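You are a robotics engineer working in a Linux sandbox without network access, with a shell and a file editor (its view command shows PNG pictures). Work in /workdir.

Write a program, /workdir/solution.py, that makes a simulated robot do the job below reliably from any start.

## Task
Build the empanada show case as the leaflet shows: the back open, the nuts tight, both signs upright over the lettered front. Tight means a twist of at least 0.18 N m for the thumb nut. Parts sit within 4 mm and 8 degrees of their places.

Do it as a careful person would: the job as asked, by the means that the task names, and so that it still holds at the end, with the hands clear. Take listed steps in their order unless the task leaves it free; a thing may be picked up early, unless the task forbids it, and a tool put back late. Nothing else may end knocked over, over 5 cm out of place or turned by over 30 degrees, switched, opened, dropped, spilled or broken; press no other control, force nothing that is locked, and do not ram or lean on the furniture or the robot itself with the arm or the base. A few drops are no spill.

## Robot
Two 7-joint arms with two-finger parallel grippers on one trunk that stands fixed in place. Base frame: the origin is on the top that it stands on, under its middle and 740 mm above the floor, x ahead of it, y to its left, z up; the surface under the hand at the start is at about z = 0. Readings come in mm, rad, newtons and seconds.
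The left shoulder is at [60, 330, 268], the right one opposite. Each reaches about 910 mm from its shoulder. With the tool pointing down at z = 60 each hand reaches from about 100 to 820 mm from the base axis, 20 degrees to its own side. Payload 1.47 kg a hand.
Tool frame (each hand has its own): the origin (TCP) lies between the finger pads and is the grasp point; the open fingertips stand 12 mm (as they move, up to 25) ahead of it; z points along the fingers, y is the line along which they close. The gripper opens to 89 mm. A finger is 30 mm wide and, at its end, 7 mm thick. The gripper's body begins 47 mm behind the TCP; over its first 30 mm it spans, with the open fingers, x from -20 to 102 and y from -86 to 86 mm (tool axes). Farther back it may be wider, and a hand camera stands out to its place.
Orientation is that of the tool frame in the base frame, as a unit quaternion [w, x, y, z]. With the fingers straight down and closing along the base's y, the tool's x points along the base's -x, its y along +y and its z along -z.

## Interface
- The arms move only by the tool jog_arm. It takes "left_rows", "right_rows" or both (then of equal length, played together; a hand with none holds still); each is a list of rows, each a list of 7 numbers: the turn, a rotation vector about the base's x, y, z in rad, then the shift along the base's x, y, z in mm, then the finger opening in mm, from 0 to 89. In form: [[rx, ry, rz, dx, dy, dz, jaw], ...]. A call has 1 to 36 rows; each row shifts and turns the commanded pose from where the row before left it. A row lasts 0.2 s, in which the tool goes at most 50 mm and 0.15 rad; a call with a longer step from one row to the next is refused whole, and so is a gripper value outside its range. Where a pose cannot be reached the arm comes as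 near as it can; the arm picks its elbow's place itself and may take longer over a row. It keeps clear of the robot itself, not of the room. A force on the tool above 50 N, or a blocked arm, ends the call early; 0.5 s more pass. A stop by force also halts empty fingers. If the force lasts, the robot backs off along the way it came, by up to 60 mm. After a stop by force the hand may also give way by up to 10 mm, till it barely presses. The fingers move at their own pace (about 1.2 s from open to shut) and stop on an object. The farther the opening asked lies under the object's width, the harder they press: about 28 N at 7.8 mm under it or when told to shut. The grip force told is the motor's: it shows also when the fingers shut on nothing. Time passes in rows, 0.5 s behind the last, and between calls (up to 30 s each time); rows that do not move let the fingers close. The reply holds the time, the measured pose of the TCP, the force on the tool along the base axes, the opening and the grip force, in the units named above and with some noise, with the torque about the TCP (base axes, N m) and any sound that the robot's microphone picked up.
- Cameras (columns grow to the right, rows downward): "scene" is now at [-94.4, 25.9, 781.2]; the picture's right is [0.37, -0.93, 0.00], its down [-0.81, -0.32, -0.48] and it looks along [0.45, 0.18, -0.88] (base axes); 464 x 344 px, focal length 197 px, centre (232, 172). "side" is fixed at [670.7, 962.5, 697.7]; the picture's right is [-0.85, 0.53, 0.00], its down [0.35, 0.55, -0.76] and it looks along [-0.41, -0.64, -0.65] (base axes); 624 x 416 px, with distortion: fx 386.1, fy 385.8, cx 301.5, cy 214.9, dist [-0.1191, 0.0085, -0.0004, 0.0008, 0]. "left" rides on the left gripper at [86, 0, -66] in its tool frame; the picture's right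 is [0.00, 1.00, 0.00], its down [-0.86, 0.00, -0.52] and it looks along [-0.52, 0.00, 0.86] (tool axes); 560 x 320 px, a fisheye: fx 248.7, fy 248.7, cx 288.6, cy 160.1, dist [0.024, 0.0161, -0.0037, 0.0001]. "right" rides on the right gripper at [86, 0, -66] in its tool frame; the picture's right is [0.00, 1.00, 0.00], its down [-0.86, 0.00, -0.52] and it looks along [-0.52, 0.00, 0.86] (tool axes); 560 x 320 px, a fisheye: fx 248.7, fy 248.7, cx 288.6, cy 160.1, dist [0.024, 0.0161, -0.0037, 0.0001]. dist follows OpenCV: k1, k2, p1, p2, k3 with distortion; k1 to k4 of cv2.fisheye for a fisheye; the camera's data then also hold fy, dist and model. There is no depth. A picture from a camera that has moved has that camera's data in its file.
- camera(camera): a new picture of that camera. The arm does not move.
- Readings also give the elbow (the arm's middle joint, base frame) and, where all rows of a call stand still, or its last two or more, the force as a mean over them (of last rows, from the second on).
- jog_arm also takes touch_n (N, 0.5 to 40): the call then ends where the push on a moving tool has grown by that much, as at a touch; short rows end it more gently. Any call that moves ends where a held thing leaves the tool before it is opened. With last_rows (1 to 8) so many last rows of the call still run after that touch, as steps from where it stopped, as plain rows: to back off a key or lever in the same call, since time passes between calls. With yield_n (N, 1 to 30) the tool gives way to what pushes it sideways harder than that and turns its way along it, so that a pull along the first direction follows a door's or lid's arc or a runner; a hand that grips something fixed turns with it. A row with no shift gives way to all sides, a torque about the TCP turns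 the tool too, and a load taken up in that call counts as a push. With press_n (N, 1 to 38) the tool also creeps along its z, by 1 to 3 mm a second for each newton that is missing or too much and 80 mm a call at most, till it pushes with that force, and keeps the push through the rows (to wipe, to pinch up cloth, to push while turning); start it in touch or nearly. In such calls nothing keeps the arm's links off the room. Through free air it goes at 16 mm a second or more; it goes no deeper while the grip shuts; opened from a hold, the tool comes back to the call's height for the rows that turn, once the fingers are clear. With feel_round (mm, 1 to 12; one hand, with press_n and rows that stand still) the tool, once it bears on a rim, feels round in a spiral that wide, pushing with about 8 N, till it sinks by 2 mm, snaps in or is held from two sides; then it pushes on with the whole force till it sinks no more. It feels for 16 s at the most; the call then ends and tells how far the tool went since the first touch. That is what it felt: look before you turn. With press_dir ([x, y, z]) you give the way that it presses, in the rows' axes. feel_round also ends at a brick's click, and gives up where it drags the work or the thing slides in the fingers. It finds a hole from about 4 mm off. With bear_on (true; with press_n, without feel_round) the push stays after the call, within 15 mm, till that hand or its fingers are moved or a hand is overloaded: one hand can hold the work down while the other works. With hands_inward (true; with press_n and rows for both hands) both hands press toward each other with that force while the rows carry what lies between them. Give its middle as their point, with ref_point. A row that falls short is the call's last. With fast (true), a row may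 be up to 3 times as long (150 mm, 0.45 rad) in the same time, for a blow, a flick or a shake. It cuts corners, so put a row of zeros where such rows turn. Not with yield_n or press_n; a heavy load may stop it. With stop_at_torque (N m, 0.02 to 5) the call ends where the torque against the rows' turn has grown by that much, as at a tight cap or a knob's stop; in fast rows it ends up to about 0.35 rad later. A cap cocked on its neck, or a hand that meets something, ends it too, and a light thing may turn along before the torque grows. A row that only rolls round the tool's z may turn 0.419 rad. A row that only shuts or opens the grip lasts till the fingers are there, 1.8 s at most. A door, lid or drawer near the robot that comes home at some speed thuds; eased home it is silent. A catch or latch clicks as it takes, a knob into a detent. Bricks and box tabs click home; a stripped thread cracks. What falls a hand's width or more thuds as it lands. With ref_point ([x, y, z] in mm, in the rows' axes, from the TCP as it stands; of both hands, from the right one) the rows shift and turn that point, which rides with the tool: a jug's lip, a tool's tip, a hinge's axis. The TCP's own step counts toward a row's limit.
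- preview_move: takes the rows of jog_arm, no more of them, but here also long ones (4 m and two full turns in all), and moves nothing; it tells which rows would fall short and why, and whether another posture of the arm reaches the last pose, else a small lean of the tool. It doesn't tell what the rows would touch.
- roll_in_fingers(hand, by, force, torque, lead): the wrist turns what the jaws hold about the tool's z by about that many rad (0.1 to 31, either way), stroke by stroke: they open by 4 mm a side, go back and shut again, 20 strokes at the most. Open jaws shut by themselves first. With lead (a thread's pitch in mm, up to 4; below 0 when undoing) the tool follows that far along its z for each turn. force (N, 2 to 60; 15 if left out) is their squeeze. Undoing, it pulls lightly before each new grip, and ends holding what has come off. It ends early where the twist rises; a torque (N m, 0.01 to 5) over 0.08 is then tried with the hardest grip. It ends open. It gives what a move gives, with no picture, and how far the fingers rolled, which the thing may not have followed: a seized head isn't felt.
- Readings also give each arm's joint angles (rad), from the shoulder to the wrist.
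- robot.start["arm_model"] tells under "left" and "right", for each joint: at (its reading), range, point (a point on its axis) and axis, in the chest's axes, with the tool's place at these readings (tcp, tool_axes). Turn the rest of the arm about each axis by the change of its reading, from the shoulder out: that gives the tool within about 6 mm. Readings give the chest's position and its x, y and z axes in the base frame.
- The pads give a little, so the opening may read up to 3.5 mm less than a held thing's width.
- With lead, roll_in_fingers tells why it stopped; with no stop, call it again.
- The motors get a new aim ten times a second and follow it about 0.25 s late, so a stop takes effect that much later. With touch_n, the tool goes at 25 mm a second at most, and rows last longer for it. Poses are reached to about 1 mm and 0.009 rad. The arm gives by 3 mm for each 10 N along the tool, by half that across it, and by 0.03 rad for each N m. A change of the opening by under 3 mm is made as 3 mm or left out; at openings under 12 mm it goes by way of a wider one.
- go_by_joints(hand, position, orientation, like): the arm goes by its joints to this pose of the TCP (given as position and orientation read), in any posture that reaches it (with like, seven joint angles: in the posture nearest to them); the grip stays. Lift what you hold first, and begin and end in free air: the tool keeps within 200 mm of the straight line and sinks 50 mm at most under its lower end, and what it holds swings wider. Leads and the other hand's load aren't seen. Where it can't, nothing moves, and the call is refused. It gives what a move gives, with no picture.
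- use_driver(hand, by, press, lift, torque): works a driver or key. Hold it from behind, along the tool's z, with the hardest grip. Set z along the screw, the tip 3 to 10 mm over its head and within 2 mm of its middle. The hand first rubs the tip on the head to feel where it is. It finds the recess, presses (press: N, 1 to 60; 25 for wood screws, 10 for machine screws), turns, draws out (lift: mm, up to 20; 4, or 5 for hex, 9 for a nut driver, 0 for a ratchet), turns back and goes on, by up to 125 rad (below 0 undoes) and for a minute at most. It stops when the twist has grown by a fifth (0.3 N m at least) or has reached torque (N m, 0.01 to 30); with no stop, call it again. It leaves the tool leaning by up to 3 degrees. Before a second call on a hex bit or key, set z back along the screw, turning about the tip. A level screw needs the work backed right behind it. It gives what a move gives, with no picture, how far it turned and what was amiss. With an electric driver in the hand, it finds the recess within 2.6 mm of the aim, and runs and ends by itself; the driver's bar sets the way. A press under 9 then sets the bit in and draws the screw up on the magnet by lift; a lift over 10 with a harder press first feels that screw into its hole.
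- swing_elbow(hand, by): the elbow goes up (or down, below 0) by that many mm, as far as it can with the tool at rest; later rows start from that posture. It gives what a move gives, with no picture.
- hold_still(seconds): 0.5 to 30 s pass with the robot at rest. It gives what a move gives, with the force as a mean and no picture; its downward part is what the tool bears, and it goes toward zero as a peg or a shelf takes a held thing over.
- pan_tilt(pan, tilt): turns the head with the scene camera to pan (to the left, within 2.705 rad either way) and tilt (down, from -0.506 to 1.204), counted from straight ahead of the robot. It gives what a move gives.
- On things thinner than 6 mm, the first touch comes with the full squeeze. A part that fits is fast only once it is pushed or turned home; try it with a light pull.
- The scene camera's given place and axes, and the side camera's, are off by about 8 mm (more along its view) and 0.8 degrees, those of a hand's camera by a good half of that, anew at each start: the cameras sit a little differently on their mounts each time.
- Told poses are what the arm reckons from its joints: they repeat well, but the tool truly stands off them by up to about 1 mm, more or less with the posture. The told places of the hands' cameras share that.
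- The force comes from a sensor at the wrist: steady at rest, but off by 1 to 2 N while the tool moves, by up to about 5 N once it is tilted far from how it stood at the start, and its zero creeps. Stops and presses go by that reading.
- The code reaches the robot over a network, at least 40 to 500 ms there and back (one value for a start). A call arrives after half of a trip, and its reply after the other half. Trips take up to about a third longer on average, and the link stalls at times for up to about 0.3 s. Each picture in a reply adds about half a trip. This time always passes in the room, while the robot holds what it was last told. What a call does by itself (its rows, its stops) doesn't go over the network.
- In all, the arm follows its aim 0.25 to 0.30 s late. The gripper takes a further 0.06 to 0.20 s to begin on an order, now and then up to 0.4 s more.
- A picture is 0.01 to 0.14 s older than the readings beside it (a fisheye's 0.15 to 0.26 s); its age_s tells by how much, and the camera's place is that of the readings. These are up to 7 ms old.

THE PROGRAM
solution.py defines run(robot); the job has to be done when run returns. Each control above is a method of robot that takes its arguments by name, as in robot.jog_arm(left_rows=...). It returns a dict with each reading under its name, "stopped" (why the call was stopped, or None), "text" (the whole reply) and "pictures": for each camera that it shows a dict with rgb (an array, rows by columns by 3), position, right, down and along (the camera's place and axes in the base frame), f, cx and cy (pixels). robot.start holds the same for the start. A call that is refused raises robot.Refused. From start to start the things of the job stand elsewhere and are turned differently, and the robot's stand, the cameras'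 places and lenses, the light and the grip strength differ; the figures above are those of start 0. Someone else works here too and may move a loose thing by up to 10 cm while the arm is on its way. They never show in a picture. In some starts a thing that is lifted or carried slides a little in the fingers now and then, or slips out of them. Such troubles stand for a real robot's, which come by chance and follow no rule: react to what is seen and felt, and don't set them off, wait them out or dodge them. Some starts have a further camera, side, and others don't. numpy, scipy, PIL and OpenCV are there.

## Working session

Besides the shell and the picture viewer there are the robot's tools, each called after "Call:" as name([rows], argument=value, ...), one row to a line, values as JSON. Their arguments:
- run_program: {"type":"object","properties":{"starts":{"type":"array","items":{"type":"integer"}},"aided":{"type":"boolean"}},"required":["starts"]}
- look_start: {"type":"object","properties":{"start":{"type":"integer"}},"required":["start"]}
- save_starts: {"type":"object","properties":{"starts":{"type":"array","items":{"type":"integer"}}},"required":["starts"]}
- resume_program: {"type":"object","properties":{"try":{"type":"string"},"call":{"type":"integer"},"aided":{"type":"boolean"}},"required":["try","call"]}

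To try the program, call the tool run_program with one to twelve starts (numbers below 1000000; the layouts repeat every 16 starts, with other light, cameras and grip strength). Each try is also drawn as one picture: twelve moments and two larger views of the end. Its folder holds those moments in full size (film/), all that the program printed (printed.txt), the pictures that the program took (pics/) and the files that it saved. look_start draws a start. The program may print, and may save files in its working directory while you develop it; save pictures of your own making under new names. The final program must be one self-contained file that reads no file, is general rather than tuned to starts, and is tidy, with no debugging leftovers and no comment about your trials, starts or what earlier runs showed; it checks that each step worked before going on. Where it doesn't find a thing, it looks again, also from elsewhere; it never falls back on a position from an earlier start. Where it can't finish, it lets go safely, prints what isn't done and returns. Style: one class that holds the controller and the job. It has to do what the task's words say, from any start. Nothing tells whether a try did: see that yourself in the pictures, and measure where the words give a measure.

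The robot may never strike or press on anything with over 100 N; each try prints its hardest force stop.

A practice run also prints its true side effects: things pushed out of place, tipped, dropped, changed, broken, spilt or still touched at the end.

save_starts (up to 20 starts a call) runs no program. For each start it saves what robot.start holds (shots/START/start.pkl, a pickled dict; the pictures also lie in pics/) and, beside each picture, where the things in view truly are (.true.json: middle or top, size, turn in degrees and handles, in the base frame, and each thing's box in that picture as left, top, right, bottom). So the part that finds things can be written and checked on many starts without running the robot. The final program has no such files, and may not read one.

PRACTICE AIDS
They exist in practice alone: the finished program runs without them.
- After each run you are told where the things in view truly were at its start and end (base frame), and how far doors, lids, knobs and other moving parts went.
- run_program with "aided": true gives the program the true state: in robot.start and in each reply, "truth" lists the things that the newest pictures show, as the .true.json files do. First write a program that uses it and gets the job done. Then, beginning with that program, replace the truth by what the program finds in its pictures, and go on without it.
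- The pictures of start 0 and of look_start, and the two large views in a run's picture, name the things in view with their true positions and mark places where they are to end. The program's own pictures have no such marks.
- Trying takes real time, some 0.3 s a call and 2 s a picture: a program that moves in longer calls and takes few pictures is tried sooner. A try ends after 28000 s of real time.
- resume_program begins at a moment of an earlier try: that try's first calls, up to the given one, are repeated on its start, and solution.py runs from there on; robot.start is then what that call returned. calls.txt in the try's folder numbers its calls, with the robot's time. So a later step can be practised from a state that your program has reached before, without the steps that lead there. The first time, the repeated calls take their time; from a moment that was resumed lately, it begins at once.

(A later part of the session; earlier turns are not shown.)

```bash
cd /workdir; cat src/b_move.py
```

```text
class Builder:
    """Does the job with the left hand; the right one stays out of the way."""

    def __init__(self, robot):
        self.robot = robot
        self.reading = dict(robot.start)
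        self.mount = np.eye(4)  # the camera's true place, seen from the told one
        self.white = None  # the camera's colour cast
        self.case = None  # pose of the base
        self.loose, self.built = [], []  # things on the table, and on the case in its frame
        self.held = self.hold = None  # the thing in the hand, and its pose in the tool's frame
        self.width, self.opening = 0, 89  # the width of what the fingers last took, and the opening that frees it
        self.cruise = CRUISE
        self.brink = -np.inf  # x of the table's near edge, once it has been felt
        self.tried = []  # poses of the tool that the present step has used
        self.use('left')

    # ---------------------------------------------------------------- moving

    def use(self, hand):
        self.hand, self.model = hand, self.robot.start['arm_model'][hand]
        self.shoulder = np.add(self.robot.start['chest position'], self.model['point'][0])
        self.aim, self.jaw = self.tool(), min(self.read('width'), 89)

    def call(self, control, **arguments):
        reply = getattr(self.robot, control)(**arguments)
        self.reading.update(reply)
        return reply

    def read(self, name):
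        return self.reading[f'{self.hand}_{name}']

    def tool(self):
        """The measured pose of the tool."""
        tool = pose(*self.read('position'))
        tool[:3, :3] = Rotation.from_quat(np.roll(self.read('orientation'), -1)).as_matrix()
        return tool

    def rows(self, path, jaws):
        changes = [difference(a, b) for a, b in zip([self.aim, *path], path)]
        return [np.r_[np.radians(c[3:]), c[:3], jaw].tolist() for c, jaw in zip(changes, jaws)]

    def follow(self, path, jaws=None, **options):
        """Leads the tool through a path of one pose a row; tells whether nothing stopped it."""
        jaws = jaws or [self.jaw] * len(path)
        for first in range(0, len(path), 36):
            start, part = self.aim, path[first:first + 36]
            reply = self.call('jog_arm', **{f'{self.hand}_rows': self.rows(part, jaws[first:])}, **options)
            self.aim, self.jaw = part[-1], jaws[first + len(part) - 1]
            short = 'out of reach' in reply['text']
            if "on the row's line" in reply['text']:
                passed = [between(a, b, k / 20) for a, b in zip([start, *part], part) for k in range(21)]
                self.aim = min(passed, key=lambda where: norm(difference(where, self.tool())))
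            elif reply['stopped'] or short or 'press_n' in options:
                self.aim = self.tool()
            if self.held and not self.gripping():
                kind, self.held = self.held.kind, None
                self.loose.append(Thing(kind, self.aim @ self.hold).lose())
                raise Trouble(f'the {kind} left the fingers')
            if short:
                raise OutOfReach('the arm could not reach')
            if reply['stopped']:
                return False
        return True

    def lead(self, target, step, **options):
        """Moves straight; an arm that falls short gets more tries to find a place for its elbow."""
        for _ in range(2):
            with suppress(OutOfReach):
                return self.follow(straight(self.aim, target, step), **options)
        return self.follow(straight(self.aim, target, step), **options)

    def move(self, target, step=40):
        """Moves straight through free air."""
        for _ in range(2):
            if not self.lead(target, step):
                raise Trouble('the hand met something')
            miss = difference(target, self.tool())
            if norm(miss[:3]) < 2 and norm(miss[3:]) < 1:
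                return
            self.aim = self.tool()  # a press has left the commanded pose elsewhere

    def touch(self, target, force=3, step=3):
        """Moves slowly and straight; tells whether the tool touched something on its way."""
        touched = not self.lead(target, step, touch_n=force)
        if not touched and norm(difference(target, self.tool())[:3]) > 8:
            self.aim = self.tool()
            raise OutOfReach('the arm stopped short')
        return touched

    def feel(self, radius):
        """Feels round for the way in, pressing down."""
        self.follow([self.aim] * 3, press_n=8, feel_round=radius)

    def grip(self, opening):
        self.follow([self.aim], [float(np.clip(opening, 0, 89))])

    def gripping(self):
        return -2.5 < self.read('width') - self.width < 2

    def backed(self, tool):
        """The tool drawn back along its fingers and up to cruising height."""
        tool = tool @ pose(z=np.clip((self.cruise - tool[2, 3]) / tool[2, 2], -160, 0))
        return pose(z=max(0, self.cruise - tool[2, 3])) @ tool

    def polar(self, tool):
        """A pose as bearing and distance from the shoulder, height, and twist of the wrist."""
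        x, y = tool[:2, 3] - self.shoulder[:2]
        bearing, yaw = np.degrees([np.arctan2(y, x), np.arctan2(-tool[0, 1], tool[1, 1])])
        return np.array([bearing, np.hypot(x, y), tool[2, 3], (yaw - bearing) % 360 - 180])

    def upright(self, bearing, distance, height, twist):
        return (pose(*self.shoulder[:2], yaw=bearing) @ pose(distance, 0, height, yaw=twist + 180)) @ DOWN

    def posture(self, target):
        """Joint angles for a pose, with the elbow over the line from shoulder to hand if the wrist allows it."""
        points, axes = np.array(self.model['point']), np.array(self.model['axis'])
        home = pose(*self.model['tcp'])
        home[:3, :3] = np.transpose(self.model['tool_axes'])

        def miss(angles):
            arm = pose(*self.robot.start['chest position'])
            for turn, point, axis in zip(np.degrees(angles - self.model['at']), points, axes):
                arm = arm @ pose(*point, *turn * axis) @ pose(*-point)
            return np.r_[((arm @ home - target) / [1, 1, 1, 300]).ravel(), angles[2] / 30, max(0, abs(angles[6]) - 2.9)]

        bearing, _, _, twist = np.radians(self.polar(target))
        return least_squares(miss, [bearing * axes[0, 2], 0, 0, 1.8, 0, 1.4, twist * axes[6, 2]]).x

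    def rise(self):
        """Draws the hand back to cruising height, if need be towards the middle of the table."""
        for share in (0, 0.2, 0.5):
            if self.aim[2, 3] < self.cruise - 3:
                target = self.backed(self.aim)
                target[:2, 3] += share * (np.mean(TABLE, 0) - target[:2, 3])
                with suppress(OutOfReach):
                    self.move(target)

    def sweep(self, target, shares):
        """Poses on a way round the shoulder to a target, at shares of that way."""
        start, end = self.polar(self.aim), self.polar(target)
        leans = inv(self.upright(*start)) @ self.aim, inv(self.upright(*end)) @ target
        return [self.upright(*start + share * (end - start)) @ between(*leans, share) for share in shares]

    def glide(self, target):
        """Sweeps round the shoulder to a pose, starting and stopping gently."""
        coarse = self.sweep(target, np.linspace(0, 1, 11))
        pace = max(max(norm(change[:3]) / 46, norm(change[3:]) / 8) for change in map(difference, coarse, coarse[1:]))
        speeds = np.r_[0.3, 0.7, np.ones(int(10 * pace)), 0.7, 0.3]
        if not self.follow(self.sweep(target, np.cumsum(speeds) / speeds.sum())):
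            raise Trouble('the hand met something')

    def lift_elbow(self):
        """Swings the elbow up again; it drifts aside in long moves, most of all if the hand leans."""
        if self.read('elbow')[2] < ELBOW:
            with suppress(self.robot.Refused):
                self.call('swing_elbow', hand=self.hand, by=200)

    def descend(self, target):
        """Moves straight down through free air, with a leaning hand in stages."""
        for share in (1 / 3, 1 / 2, 0.85) if slant(target) > 8 and self.aim[2, 3] > target[2, 3] + 100 else ():
            self.move(between(self.aim, target, share))
            self.lift_elbow()
        self.move(target)

    def travel(self, target):
        """Rises, then crosses the table to a high pose: by the joints, or with a load in an even sweep."""
        self.rise()
        if not self.held:
            turn = np.roll(Rotation.from_matrix(target[:3, :3]).as_quat(), 1)
            with suppress(self.robot.Refused):
                stopped = self.call('go_by_joints', hand=self.hand, position=target[:3, 3].tolist(),
                                    orientation=turn.tolist(), like=self.posture(target).tolist())['stopped']
                self.aim = self.tool() if stopped else target
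                if not stopped:
                    return
        for share in (1 / 3, 1 / 2, 1) if max(slant(self.aim), slant(target)) > 8 else (1,):
            self.glide(self.sweep(target, [share])[0])
            self.lift_elbow()

    # ---------------------------------------------------------------- choosing poses

    def things(self, ignore=None):
        """The kind and pose of all that is known."""
        return ([(thing.kind, thing.where) for thing in self.loose if thing is not ignore]
                + [(thing.kind, self.case @ thing.where) for thing in self.built]
                + [('base', self.case)] + [('whole case', self.case)] * len(self.has('roof')))

    def fellows(self, kind):
        return [(other, where) for other, where in self.things() if other == kind]

    @staticmethod
    def gaps(points, things):
        """How far each of some points keeps from some things."""
        gaps = np.full(len(points), 99.0)
        for kind, where in things:
            if norm(np.clip(where[:3, 3], points.min(0), points.max(0)) - where[:3, 3]) < 250:
                local = at(inv(where), points)
                for x, y, half_x, half_y, top in bulk(kind):
                    gaps = np.minimum(gaps, (abs(local - [x, y, top / 2]) - [half_x, half_y, top / 2]).max(1))
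        return gaps

    def room(self, points, ignore=None):
        return self.gaps(points, self.things(ignore)).min()

    def berth(self, points):
        """About how far each of some points keeps from the robot's shoulders and its mast."""
        x, y, z = self.shoulder
        columns = ((x, y, 50, 0, z + 60), (x + 12, y, 61, 0, 30), (x, -y, 64, 0, z),
                   (x, -y, 125, z - 90, z + 130), (0, 0, 25, 0, 800), (20, 0, 55, 0, 115))
        return np.min([np.max([norm(points[:, :2] - [x, y], axis=1) - radius, low - points[:, 2], points[:, 2] - high], 0)
                       for x, y, radius, low, high in columns], 0)

    def wrist(self, tool):
        """About where the hand ends, where the wrist bends, and a point of the forearm."""
        end = at(tool, [0, 0, -247])
        inward = np.r_[self.shoulder[:2] - end[:2], 0]
        across = inward - tool[:3, 2] * (inward @ tool[:3, 2])
        bend = end + 76 * across / norm(across)
        return np.array([end, bend, bend + 80 * inward / norm(inward) + [0, 0, 50]])

    def strain(self, tool):
        """How ill a pose suits the arm, in the same coin as millimetres of missing room."""
        bend = self.wrist(tool)[1] - self.shoulder
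        reach, flat, twist = norm(bend), norm(bend[:2]), abs(self.polar(tool)[3])
        crook = np.arccos(np.clip((reach ** 2 + FOREARM ** 2 - UPPER_ARM ** 2) / (2 * reach * FOREARM), -1, 1))
        fold = np.degrees(np.arctan2(bend[2], flat) - crook - np.arctan2(tool[2, 2], tool[:2, 2] @ bend[:2] / flat))
        return (max(0, 165 - reach) + max(0, reach - 630) * 2 + max(0, twist - 140) + 40 * (twist > 165)
                + max(0, 25 - fold))  # a straight wrist can't follow well

    def cost(self, tool, opening, ignore=None):
        """How bad a pose is; without room for the hand it is infinitely so.

        Good ones are easy for the arm, upright, not tried yet, and keep away from the leaflet behind the things.
        """
        if tool[2, 2] > -0.47:
            return np.inf
        back, high = tool @ pose(z=-50), self.backed(tool)
        way = [tool] if slant(tool) < 3 else [tool, back, between(back, high, 0.35)]
        points = np.vstack([at(where, hand_points(opening)) for where in way])
        x, y, z = points.T
        if ((z < 0) & (x > self.brink - 3)).any():
            return np.inf
        room = min(self.room(points, ignore), self.room(self.wrist(tool), ignore) - 60)
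        if room < -1:
            return np.inf
        room = min(room, self.berth(points).min() - 3)
        return (max(0, 20 - room) + 4 * max(0, 4 - room) + 100 * (room < -1) + max(map(self.strain, [*way, high]))
                + sum(max(0, 35 - norm(difference(tool, other)) / 2) for other in self.tried)
                + 12 * (slant(tool) > 8) + slant(tool) / 5 + ((x - 0.3 * z - 400)[y < 330].max(initial=0) / 35) ** 2
                + abs(self.polar(tool)[3] - self.polar(self.aim)[3]) / 120)

    def reachable(self, stops, path=()):
        """Tells whether the tool can follow a path and then go straight to each of some poses."""
        starts = [[self.aim, *path][-1], *stops]
        path = [*path, *(between(a, b, share) for a, b in zip(starts, stops) for share in np.linspace(0, 1, 9)[1:])]
        rows = self.rows(path, itertools.repeat(self.jaw))
        return 'every row is in reach' in self.call('preview_move', **{f'{self.hand}_rows': rows})['text']

    def go_over(self, groups, opening, ignore=None, lift=0):
        """Brings the hand high over the best of some poses that it can reach and leave, and returns that pose.

        The poses come in groups, of which each is a worse choice than the one before.
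        """
        rated = [(self.cost(tool, opening, ignore) + 55 * rank, tool) for rank, tools in enumerate(groups)
                 for tool in sorted(tools, key=lambda tool: self.strain(tool) + 999 * (tool[2, 2] > -0.47))[:240]]
        rated = sorted((pair for pair in rated if pair[0] < np.inf), key=lambda pair: pair[0])
        for rank, (_, tool) in enumerate(rated[:80]):
            high = pose(z=self.cruise - tool[2, 3]) @ tool if self.held else self.backed(tool)
            stops = [tool, pose(z=lift) @ tool, self.backed(pose(z=lift) @ tool)]
            with suppress(OutOfReach):
                if rank < 2 or self.reachable(stops, self.sweep(high, np.linspace(0.1, 1, 10))):
                    self.travel(high)
                    if self.reachable(stops):
                        return tool
        raise OutOfReach('the arm could not reach')
```

```bash
cd /workdir; cat src/c_hand.py; cat src/c_find.py
```

```text
    # ---------------------------------------------------------------- taking and setting down

    def grasps(self, thing):
        """The ways to take a thing, in groups, the handiest first."""
        kind, where = thing.kind, thing.where
        if kind in ROUND and where[2, 2] < -0.7:  # it is righted in two goes, with a rest on its rim
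            return rim_pinches(kind, where, 120, 3.5), *self.grasps(Thing(kind, flipped(kind, where)))
        if kind in ROUND and where[2, 2] < 0.7:
            return [rim_pinches(kind, where, lean, inset) for lean, inset in ((-78, 4.5), (-90, 5), (90, 7))]
        if kind in SIGNS and slant(where) > 50 or where[2, 2] < -0.5:
            return pinches(kind, where, (37, 45)), pinches(kind, where, (90, 75, 110, 130))
        grasps = [where @ pose(0, HANDLE * (kind == 'roof'), GRASP[kind][0], yaw=turn) for turn in turns(kind)]
        if kind in ROUND and (thing.astray or self.cramped(where, thing) > 0):  # lean about the low corner of the fingertips
            leans = (12, 8), (22, 8), (32, 8), (22, 3), (26, 3), (30, 3), (42, 13), (54, 15)
            grasps += [grasp @ pose(z=(15 - shift) * np.sin(np.radians(lean)) - 26.5, pitch=side * lean)
                       @ pose(-shift * side, 0, 25) for grasp in grasps for lean, shift in leans for side in (1, -1)]
        grasps = [grasp @ DOWN for grasp in grasps]
        if kind != 'post':
            return grasps,
        groups = grasps + pinches(kind, where, (30, 42, 54)), pinches(kind, where, (90, 72))
        if slant(where) > 60:  # if it rests on an edge, level fingers can still roll it on to a face
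            level = pose(z=4) @ where @ pose(yaw=np.degrees(np.arctan2(where[2, 1], where[2, 0])))
            groups += pinches(kind, level, (42, 54, 72, 90)),
        return groups if thing.astray else (grasps, *groups)

    def approach(self, groups, opening, thing, lift):
        self.tried.append(self.go_over(groups, opening, thing, lift))
        self.jaw = self.opening = opening
        return self.tried[-1]

    def shut_on(self, thing, width):
        self.width = width
        self.grip(width - 9)
        if not self.gripping():
            thing.lose()
            raise Trouble(f'the fingers missed the {thing.kind}')
        self.held, self.loose = thing, [other for other in self.loose if other is not thing]

    def take(self, thing):
        """Picks a thing up, looking at it from high up and from close by."""
        kind = thing.kind
        height, width, opening = GRASP[kind]
        by_edges = kind in SIGNS and thing.where[2, 2] < np.cos(np.radians(50))
        if by_edges:
            width, opening = 2 * SIZE[kind][0], 2 * SIZE[kind][0] + 9
        lift = 0 if kind in ROUND else 26  # straight up, out of its rack
        groups = self.grasps(thing)
        shallow = [tool @ pose(z=-4) for tool in groups[0] if thing.astray]
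        try:
            tool = self.approach([*groups, shallow], opening, thing, lift)
        except OutOfReach:
            if kind not in ROUND or slant(thing.where) < 45:
                raise
            self.haul(thing)
            raise Trouble(f'the {kind} lay too awkwardly to be taken at once')
        if kind == 'post' and tool[:3, 2] @ thing.where[:3, 2] > 0:
            thing.where = flipped(kind, thing.where)
        grasp = inv(thing.where) @ tool
        hover = pose(z=height - max(top for *_, top in bulk(kind)) - 40)
        for close in (False, True):
            axis = thing.where[:3, 2]
            self.track_loose(thing, close)
            if axis @ thing.where[:3, 2] < 0:
                return self.take(thing)
            self.descend(thing.where @ grasp @ hover)
        if self.touch(pose(z=3 * by_edges) @ thing.where @ grasp, 5, 5):
            thing.lose()
            raise Trouble(f'the fingers met something at the {kind}')
        if by_edges and self.touch(pose(z=-6.5) @ self.aim, 1.5, 1):  # down to what it lies on
            self.move(pose(z=1.5) @ self.aim)
        self.shut_on(thing, width)
        missed = (inv(self.tool()) @ thing.where @ grasp)[0, 3]  # the fingers centre it the other way
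        self.hold = pose(x=missed) @ inv(grasp)
        if kind == 'post':  # its faces now lie on the fingers
            self.hold = self.hold @ pose(yaw=(np.degrees(np.arctan2(self.hold[1, 1], self.hold[1, 0])) + 45) % 90 - 45)
        self.move(pose(z=lift) @ self.aim if lift else self.aim @ pose(z=-22), 6)
        self.rise()

    def haul(self, thing):
        """Brings a round thing that lies on its rim out into the open, however it turns between the fingers."""
        kind = thing.kind
        upright = pose(*middle(kind, thing.where)[:3, 3] - [0, 0, SIZE[kind][0] - 3])
        tool = self.approach(self.grasps(Thing(kind, upright)), GRASP[kind][2], thing, 0)
        self.descend(tool @ pose(z=-45))
        if not self.touch(tool, 5, 5):
            self.grip(0)
        if 5 < self.read('width') < self.opening - 5:
            self.shut_on(thing, self.read('width'))
            self.hold = inv(tool) @ upright
            self.rise()
            self.set_down()
        thing.lose()

    def feel_brink(self):
        """Finds the table's near edge by coming at it from outside with the fingertips under its top."""
        beyond = pose(*BEYOND, 15) @ DOWN
        self.grip(0)
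        self.travel(self.backed(beyond))
        self.move(pose(z=35) @ beyond)
        if self.touch(beyond) or not self.touch(pose(x=170) @ beyond, 3, 4):
            raise Trouble("the table's edge is not where it was sought")
        self.brink = self.tool()[0, 3] + 15
        self.move(pose(x=-10) @ self.aim)
        self.rise()

    def route(self, pane, start):
        """A free way along which a flat pane gets to jut out over the table's near edge, and the hand's pose on it."""
        half, thickness, depth = halves(pane.kind)
        plate = block((-half, -depth, 0), (half, depth, 0), 24)
        ends = [pose(self.brink + depth - 32, y, thickness, yaw=turn) for y in (540, 610, 680) for turn in (90, -90)]
        routes = [(pose(x, y, thickness, yaw=heading(like)), end) for end in ends for like in (start, end)
                  for x, y in block((0, 490), (max(0, start[0, 3]), TABLE[1][1]), 60)]
        grasps = [pose(z=thickness + fingertip(50) + 1, yaw=turn) @ DOWN for turn in range(0, 360, 30)]

        def way(stops, step):
            return [where for a, b in zip([start, *stops], stops) for where in straight(a, b, step)]

        def rubs(stops):
            points = np.vstack([at(where, plate) for where in way(stops, 40)])
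            close = (self.gaps(points, self.things(pane)) < 3) | (self.berth(points) < 10)
            return close.sum() + sum(map(apart, [start, *stops], stops)) / 100

        for stops in sorted(routes, key=rubs)[:10]:
            costs = [max(self.cost(where @ grasp, 50, pane) for where in [start, *way(stops, 40)[::2]]) for grasp in grasps]
            if rubs(stops) < len(plate) / 2 and min(costs) < 70:
                return way(stops, 10), grasps[np.argmin(costs)]
        raise OutOfReach(f"the {pane.kind} has no free way to the table's edge")

    def drag(self, pane):
        """Presses on a pane that lies flat and slides it to the table's edge, where a finger gets under it."""
        if self.brink == -np.inf:
            self.feel_brink()
        centre = middle(pane.kind, pane.where)
        start = pose(*centre[:3, 3], yaw=heading(centre))
        route, grasp = self.route(pane, start)
        self.approach([[start @ grasp]], 50, pane, 0)
        self.move(pose(z=30) @ start @ grasp)
        self.touch(pose(z=-8) @ start @ grasp)
        with suppress(OutOfReach):
            self.follow([where @ grasp for where in route], press_n=6)
        pane.where = rested(pane.kind, self.aim @ inv(start @ grasp) @ pane.where, 40)
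        self.rise()
        if apart(self.aim, route[-1]) > 10:
            raise Trouble(f'the {pane.kind} would not slide')
        self.track_loose(pane, False)

    def scoop(self, pane, dragged=False):
        """Takes a fallen pane by an edge; if it lies flat, the hand pinches it aslant and tips it up into line."""
        kind, width = pane.kind, GRASP[pane.kind][1]

        def around(edge, side, tilt, depth):
            """The tool with an edge so deep between the fingers, steeper than the pane by a tilt."""
            return edge @ pose(roll=-tilt) @ pose(0, depth * np.tan(np.radians(tilt)) / 2, 25 - depth, yaw=side) @ DOWN

        for tilt, depth, play in ((0, 32, 16), (0, 22, 7), (18, 24, 4), (33, 18, 3.5), (46, 14, 3)):
            opening = (width + depth * np.sin(np.radians(tilt))) / np.cos(np.radians(tilt)) + 2 * play
            mouth = block((-15, -opening / 2, -10), (15, opening / 2, 25), 4)  # nothing else may come between the fingers
            bites = [(where, edge, side) for where, edge, side, askew in edge_bites(kind, pane.where)
                     if (tilt < 20 or askew < 40) and self.room(at(around(edge, side, tilt, depth), mouth), pane) > 0]
            tools = [around(edge, side, tilt, depth) for _, edge, side in bites]
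            with suppress(OutOfReach):
                tool = self.approach([tools], opening, pane, 60)
                break
        else:
            if dragged or middle(kind, pane.where)[2, 3] > 18:
                raise OutOfReach(f'the hand finds no way to the {kind}')
            self.drag(pane)
            return self.scoop(pane, True)
        where, edge, side = bites[[other is tool for other in tools].index(True)]
        self.descend(tool @ pose(z=-45))
        if self.touch(tool, 3, 3):
            raise Trouble(f'the fingers met something at the {kind}')
        if tilt:
            hinge = edge @ pose(z=at(inv(edge) @ middle(kind, where), corners(kind))[:, 2].min())
            self.grip(0)
            if not self.follow([around(hinge @ pose(roll=-tipped) @ inv(hinge) @ edge, side, tilt - tipped, depth)
                                for tipped in np.linspace(0, tilt, 2 + tilt // 3)]):
                raise Trouble(f'the {kind} would not tip up')
        self.shut_on(pane, width)
        self.hold = inv(around(edge, side, 0, depth)) @ where
        self.cruise = CRUISE + 85  # it may hang by a corner
        self.move(pose(z=30) @ self.aim, 6)
        self.rise()

    def regrip(self):
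        """Stands the held pane on the table between loosened fingers, and brings them to the middle of its top edge."""
        self.stand()
        pane, self.held, self.cruise = self.held, None, CRUISE
        _, width, self.opening = GRASP[pane.kind]
        self.loose.append(pane)
        self.grip(13)
        self.move(nearest(self.grasps(pane)[0], self.aim), 6)
        self.shut_on(pane, width)
        self.hold = inv(self.aim) @ pane.where
        self.rise()

    def release(self):
        """Lets go and draws the hand back."""
        self.held = None
        self.grip(self.opening)
        self.move(self.aim @ pose(z=-30), 15)
        self.rise()

    def fetch(self, kind):
        """Takes a thing of a kind, a stray one first, and changes the grasp till the fingers point along its upright."""
        if not self.stock(kind):
            raise Trouble(f'no {kind} is in sight')
        thing = min(self.stock(kind), key=lambda thing: apart(thing.where, self.case) - 1000 * thing.astray)
        if kind in PANES and thing.astray:
            self.scoop(thing)
            return self.regrip()
        for _ in range(7):
            unsure = kind == 'nut' and thing.astray  # which way up it is shows only on the table
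            self.take(thing)
            if self.hold[2, 2] < -0.995 and not unsure:
                return
            self.set_down()
        raise Trouble(f'the {kind} could not be taken from above')

    def cramped(self, place, ignore=None):
        """How ill a place on the table suits an upright hand, also once the case stands at its full height."""
        spot = pose(*place[:2, 3])
        beside = (abs(at(inv(self.case), spot[:3, 3])[:2]) - SIZE['base'][:2]).max()
        low, high = at(spot, [[0, 0, 0]]), at(spot, [[0, 0, 95], [0, 0, 250]])
        return (max(0, 45 - self.room(low, ignore)) + max(0, 75 - min(self.room(high, ignore), *self.berth(high), beside))
                + self.strain(self.upright(*self.polar(spot)[:2], 30, 0)))

    def free_spots(self, kind, rest):
        """Groups of poses on open patches of the table.

        The best are near the hand and out of the panes' way, and leave room to right a thing that isn't upright.
        """
        def clear(spot):
            return self.room(at(middle(kind, spot), block(-halves(kind), halves(kind), 15))) > 12

        def handy(spot):
            return any(self.strain(tool) < 25 and self.cost(tool, 60) < 45 for tool in self.grasps(Thing(kind, spot))[0])

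        spots = [pose(x, y) for x, y in block(*BENCH, 30)]
        spots.sort(key=lambda spot: 30 * self.cramped(spot) + apart(spot, self.aim) + 400 * (spot[1, 3] > self.case[1, 3]))
        near, far = (list(filter(clear, [spot @ pose(yaw=turn) @ rest for spot in group for turn in range(0, 360, 45)]))
                     for group in (spots[:4], spots[4:60:3]))
        return (near, far) if rest[2, 2] > 0.7 else (list(filter(handy, near)), list(filter(handy, far)), near + far)

    def free_nuts(self):
        """Moves the nuts away from the arm's foot and from the case, while the hand can still lean over that."""
        def cost(nut):
            return 100 * sum(apart(nut.where, tool) < 20 for tool in self.tried) - self.polar(nut.where)[1]

        for _ in range(4):
            nuts = [nut for nut in self.stock('nut') if self.cramped(nut.where, nut) > 20]
            if nuts:
                self.take(min(nuts, key=cost))
                self.set_down()

    def stand(self, slot=None):
        """Stands the held thing in a slot or on a free patch of the table, or lays it there if it is held from the side.

        A wide thing that lay level goes back to where it was.
        """
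        thing, kind, rest = self.held, self.held.kind, pose()
        if self.hold[2, 2] > 0.7:
            rest = flipped(kind, rest)
        elif self.hold[2, 2] > -0.45:
            x, y = -self.hold[2, :2] / norm(self.hold[2, :2])
            tilt, lean = 90, np.degrees(np.arccos(-self.hold[2, 2]))
            if kind in ROUND:  # from a small tilt it tips on to its foot or its rim by itself
                tilt = lean - 61 if self.hold[0, 2] > 0 else max(90, lean - 23)
            height = np.interp(tilt, (0, 45), halves(kind)[:0:-1])
            rest = pose(z=height, roll=tilt * y, pitch=-tilt * x) @ pose(z=-halves(kind)[2])
        if slot:
            rack, x, y = slot
            groups = [[self.stock(rack)[0].where @ pose(x, y, SIZE[rack][2], yaw=turn) for turn in turns(kind)]]
        elif kind in ('tray', 'roof') and not thing.astray:
            groups = [[thing.where]]
        else:
            groups = self.free_spots(kind, rest)
        raised = pose(z=max(0, 1 - at(rest @ inv(self.hold), hand_points(self.width))[:, 2].min()))  # for the fingertips
        tool = self.go_over([[raised @ spot @ inv(self.hold) for spot in spots] for spots in groups], self.opening)
        self.descend(pose(z=45) @ tool)
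        if slot:
            self.enter(SIZE[rack][2] + 10)
        if not self.touch(pose(z=-20) @ tool, 2, 4):
            raise Trouble(f'the {kind} met no table')
        thing.where, thing.slot = rested(kind, inv(raised) @ tool @ self.hold, 4 if slot else 20), slot

    def set_down(self):
        """Puts the held thing aside; a pane, which can't stand by itself, goes into its rack."""
        slots = [('pane rack', x, y) for kind, x, y in RACKS['pane rack'] if kind == self.held.kind]
        self.stand(next((slot for slot in slots if all(slot != thing.slot for thing in self.loose)), None))
        self.loose.append(self.held)
        self.release()

    # ---------------------------------------------------------------- keeping track of things

    def look(self):
        self.call('hold_still', seconds=0.5)
        return self.develop(self.call('camera', camera=self.hand)['pictures'][self.hand], self.tool(), self.read('width'))

    def look_round(self, place):
        """Views of a place from all the sides that the arm gets to with ease."""
        self.grip(89)
        views = []
        for twist in range(-154, 155, 44):
            tools = [self.upright(*self.polar(place)[:2], CRUISE + 10, twist) @ pose(x=away) for away in (160, 110, 60, 0)]
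            tools = [tool for tool in tools if self.strain(tool) < 30 and self.berth(at(tool, hand_points(89))).min() > 20]
            with suppress(OutOfReach):
                for tool in tools[:1]:
                    self.travel(tool)
                    views.append(self.look())
        return views

    def has(self, kind):
        return [thing for thing in self.built if thing.kind == kind]

    def stock(self, kind):
        return [thing for thing in self.loose if thing.kind == kind]

    def missing(self, kind):
        return COUNT.get(kind, 1) - len(self.has(kind)) - len(self.stock(kind))

    def calibrate(self, views):
        """Finds the base, with its front towards the robot, and measures the camera's mount on it."""
        score, base = self.spot('base', views, [])[0]
        if score < 0.4:
            raise Trouble('the base is not in sight')
        base = base @ pose(yaw=180 * (base[:2, 1] @ base[:2, 3] < 0))
        for turn in (90, 0, -90, 180):
            tool = base @ pose(z=CRUISE - 30, yaw=turn) @ pose(x=-60) @ DOWN
            self.travel(tool)
            views = views + [self.look()]
        self.case = self.align_camera(views, base)

    def survey(self, wanted):
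        """Looks over the whole table and takes stock, with a closer search if a wanted thing has gone astray."""
        views = []
        for x, y, yaw in SURVEY:
            self.travel(pose(x, y, CRUISE + 55, yaw=yaw) @ pose(pitch=12) @ DOWN)
            views.append(self.look())
        if self.case is None:
            self.calibrate(views)
        elif not self.track_case(views):
            self.seek_case(views)
        before, self.loose = self.loose, []
        for kind in ('roof', *RACKS, 'tray', *ROUND):
            self.identify(kind, views, [thing for thing in before if thing.kind == kind and not thing.astray])
        for rack in [thing for thing in self.loose if thing.kind in RACKS]:
            self.check_slots(rack, views, before)
        self.loose += [thing for thing in before if thing.astray and thing.kind != wanted]
        lost = [thing for thing in before if thing.astray and thing.kind == wanted]
        for thing in self.stock(wanted) if lost else ():  # from afar, one on its side may pass for an upright one
            if not thing.slot and all(other.astray or apart(other.where, thing.where) > 10 for other in before):
                self.seek(wanted, thing.where)
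        for thing in lost:
            if self.missing(wanted) > 0:
                self.seek(wanted, thing.where)
        if self.missing(wanted) > 0:
            for rough in self.rummage(wanted, views, TABLE, 2, 100):
                if self.missing(wanted) > 0:
                    self.seek(wanted, middle(wanted, rough))

    def identify(self, kind, views, known):
        """Adds the things of a kind that stand on the table to the stock: found by colour, borne out by their edges."""
        doubt = (8, 8, 0, 0, 0, 0 if kind in ROUND else 4)
        fits = [self.fit(kind, thing.where, views, doubt) for thing in known]
        self.loose += [Thing(kind, where) for where, quality in fits if quality > 0.6]
        count = self.missing(kind)
        if count < 1:
            return
        taken = [('base', self.case)] + [(thing.kind, thing.where) for thing in self.loose]
        parts = [(kind, pose())] + [(part, pose(x, y, SIZE[kind][2])) for part, x, y in RACKS.get(kind, [])]
        found = []
        for score, rough in self.spot(kind, views, taken, count + 2):
            options = [rough @ pose(yaw=turn) for turn in (turns(kind) if kind in RACKS else [0])]
            if known and kind in RACKS:
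                options = [nearest(options, known[0].where)]
            where, quality = max((self.fit(parts, option, views, doubt) for option in options), key=lambda fit: fit[1])
            if score > 0.3 and score + quality > 0.8:
                found.append((score + quality, where))
        self.loose += [Thing(kind, where) for _, where in sorted(found, key=lambda pair: -pair[0])[:count]]
        if kind in RACKS and not found:
            self.loose += known  # something may cover it

    def check_slots(self, rack, views, before):
        """Adds the parts in a rack to the stock. Glass hardly shows from above, so a pane counts till it is taken."""
        for kind, x, y in RACKS[rack.kind]:
            slot, where = (rack.kind, x, y), rack.where @ pose(x, y, SIZE[rack.kind][2])
            if kind in PANES:
                there = any(thing.slot == slot for thing in before) or all(thing.kind != rack.kind for thing in before)
            else:
                where, quality = self.fit(kind, where, views, (2, 2, 0, 0, 0, 1))
                there = quality > 0.55
            if there:
                self.loose.append(Thing(kind, where, slot))

    def seek(self, kind, place):
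        """Looks closely round a place for things of a kind, however they lie, and puts them in the stock."""
        views = self.look_round(place)
        doubtful = [thing for thing in self.stock(kind) if not thing.slot and apart(thing.where, place) < 160
                    and self.fit(kind, thing.where, views, (2, 2, 0, 0, 0, 0))[1] < 0.85]
        self.loose = [thing for thing in self.loose if all(thing is not other for other in doubtful)]
        while self.missing(kind) > 0:
            roughs = self.rummage(kind, views, place[:2, 3] + [[-190], [190]], 8, 15)
            fits = sorted((self.fit_any(kind, rough, views) for rough in roughs), key=lambda fit: -fit[1])
            fits = [self.fit_any(kind, where, views) for where, _ in fits[:4]]
            where, quality = max((fit for fit in fits if self.vacant(kind, fit[0])), key=lambda fit: fit[1], default=(None, 0))
            if quality < (0.45 if kind in PANES else 0.62):
                break
            if kind in SIGNS and self.upside_down(where, views):
                where = flipped(kind, where)
            self.loose.append(Thing(kind, rested(kind, where, 4)))

    def vacant(self, kind, where):
        """Tells whether a thing could be at a pose without being inside another or one that is already known."""
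        centre = middle(kind, where)[None, :3, 3]
        return self.room(centre) > -3 and self.gaps(centre, self.fellows(kind))[0] > 5

    def fit_any(self, kind, rough, views):
        """The exact pose of a thing that may lie in any way, and the share of its edges that bear it out."""
        if rough[2, 2] < 0:
            rough = flipped(kind, rough)
        if kind in ROUND:
            options, tilt, twist = [rough, pose(*middle(kind, rough)[:3, 3] - [0, 0, halves(kind)[2]])], 15, 0
        else:
            twists, twist = {'post': ((0, 22, 45, 67), 11), 'roof': ((0, 180), 4)}.get(kind, ((0,), 4))
            options, tilt = [rough @ pose(yaw=turn) for turn in twists], 4
        fits = [self.fit(kind, option, views, (5, 5, 5, tilt, tilt, twist), middle(kind, option)) for option in options]
        where = max(fits, key=lambda fit: fit[1])[0]
        return self.fit(kind, where, views, (3, 3, 14 if kind == 'post' else 3, tilt / 2, tilt / 2, twist), middle(kind, where))

    def upside_down(self, sign, views):
        """Tells whether the lettering, which belongs in the upper half of a sign, is in the lower half of its pose."""
        votes = 0
        for view in views:
            eye = at(inv(sign), view.told[:3, 3])
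            face = np.copysign(3, eye[1])
            pixels = self.project(view, at(sign, [block((-22, face, low), (22, face, low + 8), 1) for low in (11, 25)]))
            if self.sample(view.free, pixels).all():
                lower, upper = self.sample(view.rgb, pixels).std(1).sum(1)
                votes += (eye[1] / norm(eye)) ** 2 * (lower - upper) / (lower + upper + 5)
        return votes > 0

    def landmarks(self):
        """The parts of the case that show where it stands, as far as it is built."""
        tips = [('rod tip', pose(x, y)) for x, y in RODS]
        if self.has('roof'):
            nuts = [('nut', nut.where) for nut in self.has('nut')]
            return [('roof', pose(z=EAVES))] + nuts + tips[len(nuts):]
        rods = [('rod', place) for _, place in tips if all(apart(place, post.where) > 1 for post in self.has('post'))]
        rings = [] if self.has('tray') else [('ring', pose(x, 0, DECK)) for x in RINGS]
        return [('base', pose())] + tips + rods + rings

    def track_case(self, views):
        """Follows small shifts of the case; tells whether it is still there."""
        where, quality = self.fit(self.landmarks(), self.case, views, (3, 3, 0, 0, 0, 1))
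        if quality > 0.4:
            self.case = where
        return quality > 0.4

    def seek_case(self, views):
        kind, height = ('roof', EAVES) if self.has('roof') else ('base', 0)
        _, rough = self.spot(kind, views, [], floor=height)[0]
        rough = rough @ pose(z=-height, yaw=180 * (rough[:2, 0] @ self.case[:2, 0] < 0))
        where, quality = self.fit(self.landmarks(), rough, views, (8, 8, 0, 0, 0, 4))
        if quality < 0.4:
            raise Trouble('the case is not in sight')
        self.case = where

    def track_loose(self, thing, close):
        """Takes a new look at a thing on the table.

        A thin one in a rack is placed with the help of the rack. From close by, a nut shows which way up it lies.
        """
        kind, where, views = thing.kind, thing.where, [self.look()]
        parts = [] if kind in PANES and thing.slot else [(kind, pose())]
        if thing.slot and kind != 'post':
            rack, x, y = thing.slot
            parts.append((rack, pose(-x, -y, -SIZE[rack][2])))
        doubt, frame = (7, 7, 0, 0, 0, 0 if kind in ROUND and slant(where) < 5 else 4), pose(*middle(kind, where)[:3, 3])
        fit = self.fit(parts, where, views, doubt, frame)
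        if close and kind == 'nut' and abs(frame[2, 3] - halves(kind)[2]) < 0.1:
            other, quality = self.fit(parts, flipped(kind, where), views, doubt, frame)
            fit = (other, quality) if quality > fit[1] + 0.1 else fit
        if fit[1] < 0.35:
            if kind == 'nut':
                thing.lose()
            raise Trouble(f'the {kind} is not where it was')
        thing.where = fit[0]

    def track_held(self, view):
        """Measures how far the held thing has slid down in the fingers, then masks it out of the view."""
        kind = self.held.kind
        if kind not in PANES + SIGNS:
            doubt = (4, 0, 10, 0, 3, 0) if kind in ('tray', 'roof') else (0, 0, 10, 0, 0, 0)
            fits = [self.fit(kind, view.tool @ self.hold @ pose(z=-slide), [view], doubt) for slide in (4, 18, 30)]
            where, quality = max(fits, key=lambda fit: fit[1] - abs((inv(self.hold) @ inv(view.tool) @ fit[0])[2, 3]) / 300)
            if quality > 0.4:
                self.hold = inv(view.tool) @ where
        self.mask_held(view, kind, self.hold)

    def mask_held(self, view, kind, hold):
        half_x, half_y, height = np.add(SIZE[kind], 1)
        self.hide(view, at(view.tool @ hold, block((-half_x, -half_y, 0), (half_x, half_y, height), 10)))
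```

```bash
cd /workdir; for s in 203 205 211; do echo == $s; cat runs/042_start$s/printed.txt; ls runs/042_start$s; grep -n "" runs/042_start$s/calls.txt | wc -l; done; head -30 runs/042_start211/calls.txt
```

```text
== 203
nut: the nut is not where it was
nut: row 3 steps farther than a row can; nothing moved
nut: the nut left the fingers
nut: the nut left the fingers
nut: the nut left the fingers
nut: the nut left the fingers
nut: the nut left the fingers
nut: the nut left the fingers
Stopped: the nut is not in place. Not done: nut, nut, nut, black sign, yellow sign
calls.txt
film
film.png
pics
printed.txt
solution.py
1066
== 205
nut: the nut left the fingers
nut: row 3 steps farther than a row can; nothing moved
nut: the nut left the fingers
nut: the nut left the fingers
nut: the nut left the fingers
nut: the nut left the fingers
nut: the nut left the fingers
nut: the nut left the fingers
nut: the nut left the fingers
Stopped: the nut is not in place. Not done: nut, nut, nut, black sign, yellow sign
calls.txt
film
film.png
pics
printed.txt
solution.py
1082
== 211
nut: row 3 steps farther than a row can; nothing moved
nut: the nut left the fingers
nut: the nut left the fingers
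nut: the nut left the fingers
nut: the nut left the fingers
nut: the nut left the fingers
nut: the nut left the fingers
nut: the nut left the fingers
Stopped: the nut is not in place. Not done: nut, nut, nut, nut, black sign, yellow sign
calls.txt
film
film.png
pics
printed.txt
solution.py
953
1 4.0 s go_by_joints
2 7.8 s go_by_joints
3 9.0 s hold_still
4 9.2 s camera
5 11.8 s go_by_joints
6 12.9 s hold_still
7 13.1 s camera
8 16.6 s go_by_joints
9 17.8 s hold_still
10 18.0 s camera
11 21.4 s go_by_joints
12 22.6 s hold_still
13 22.7 s camera
14 24.6 s go_by_joints
15 25.8 s hold_still
16 26.0 s camera
17 28.7 s go_by_joints
18 29.9 s hold_still
19 30.1 s camera
20 32.5 s go_by_joints
21 33.7 s hold_still
22 33.9 s camera
23 41.9 s go_by_joints
24 43.1 s hold_still
25 43.3 s camera
26 44.3 s jog_arm
27 50.2 s go_by_joints
28 51.4 s hold_still
29 51.5 s camera
30 52.5 s jog_arm
```

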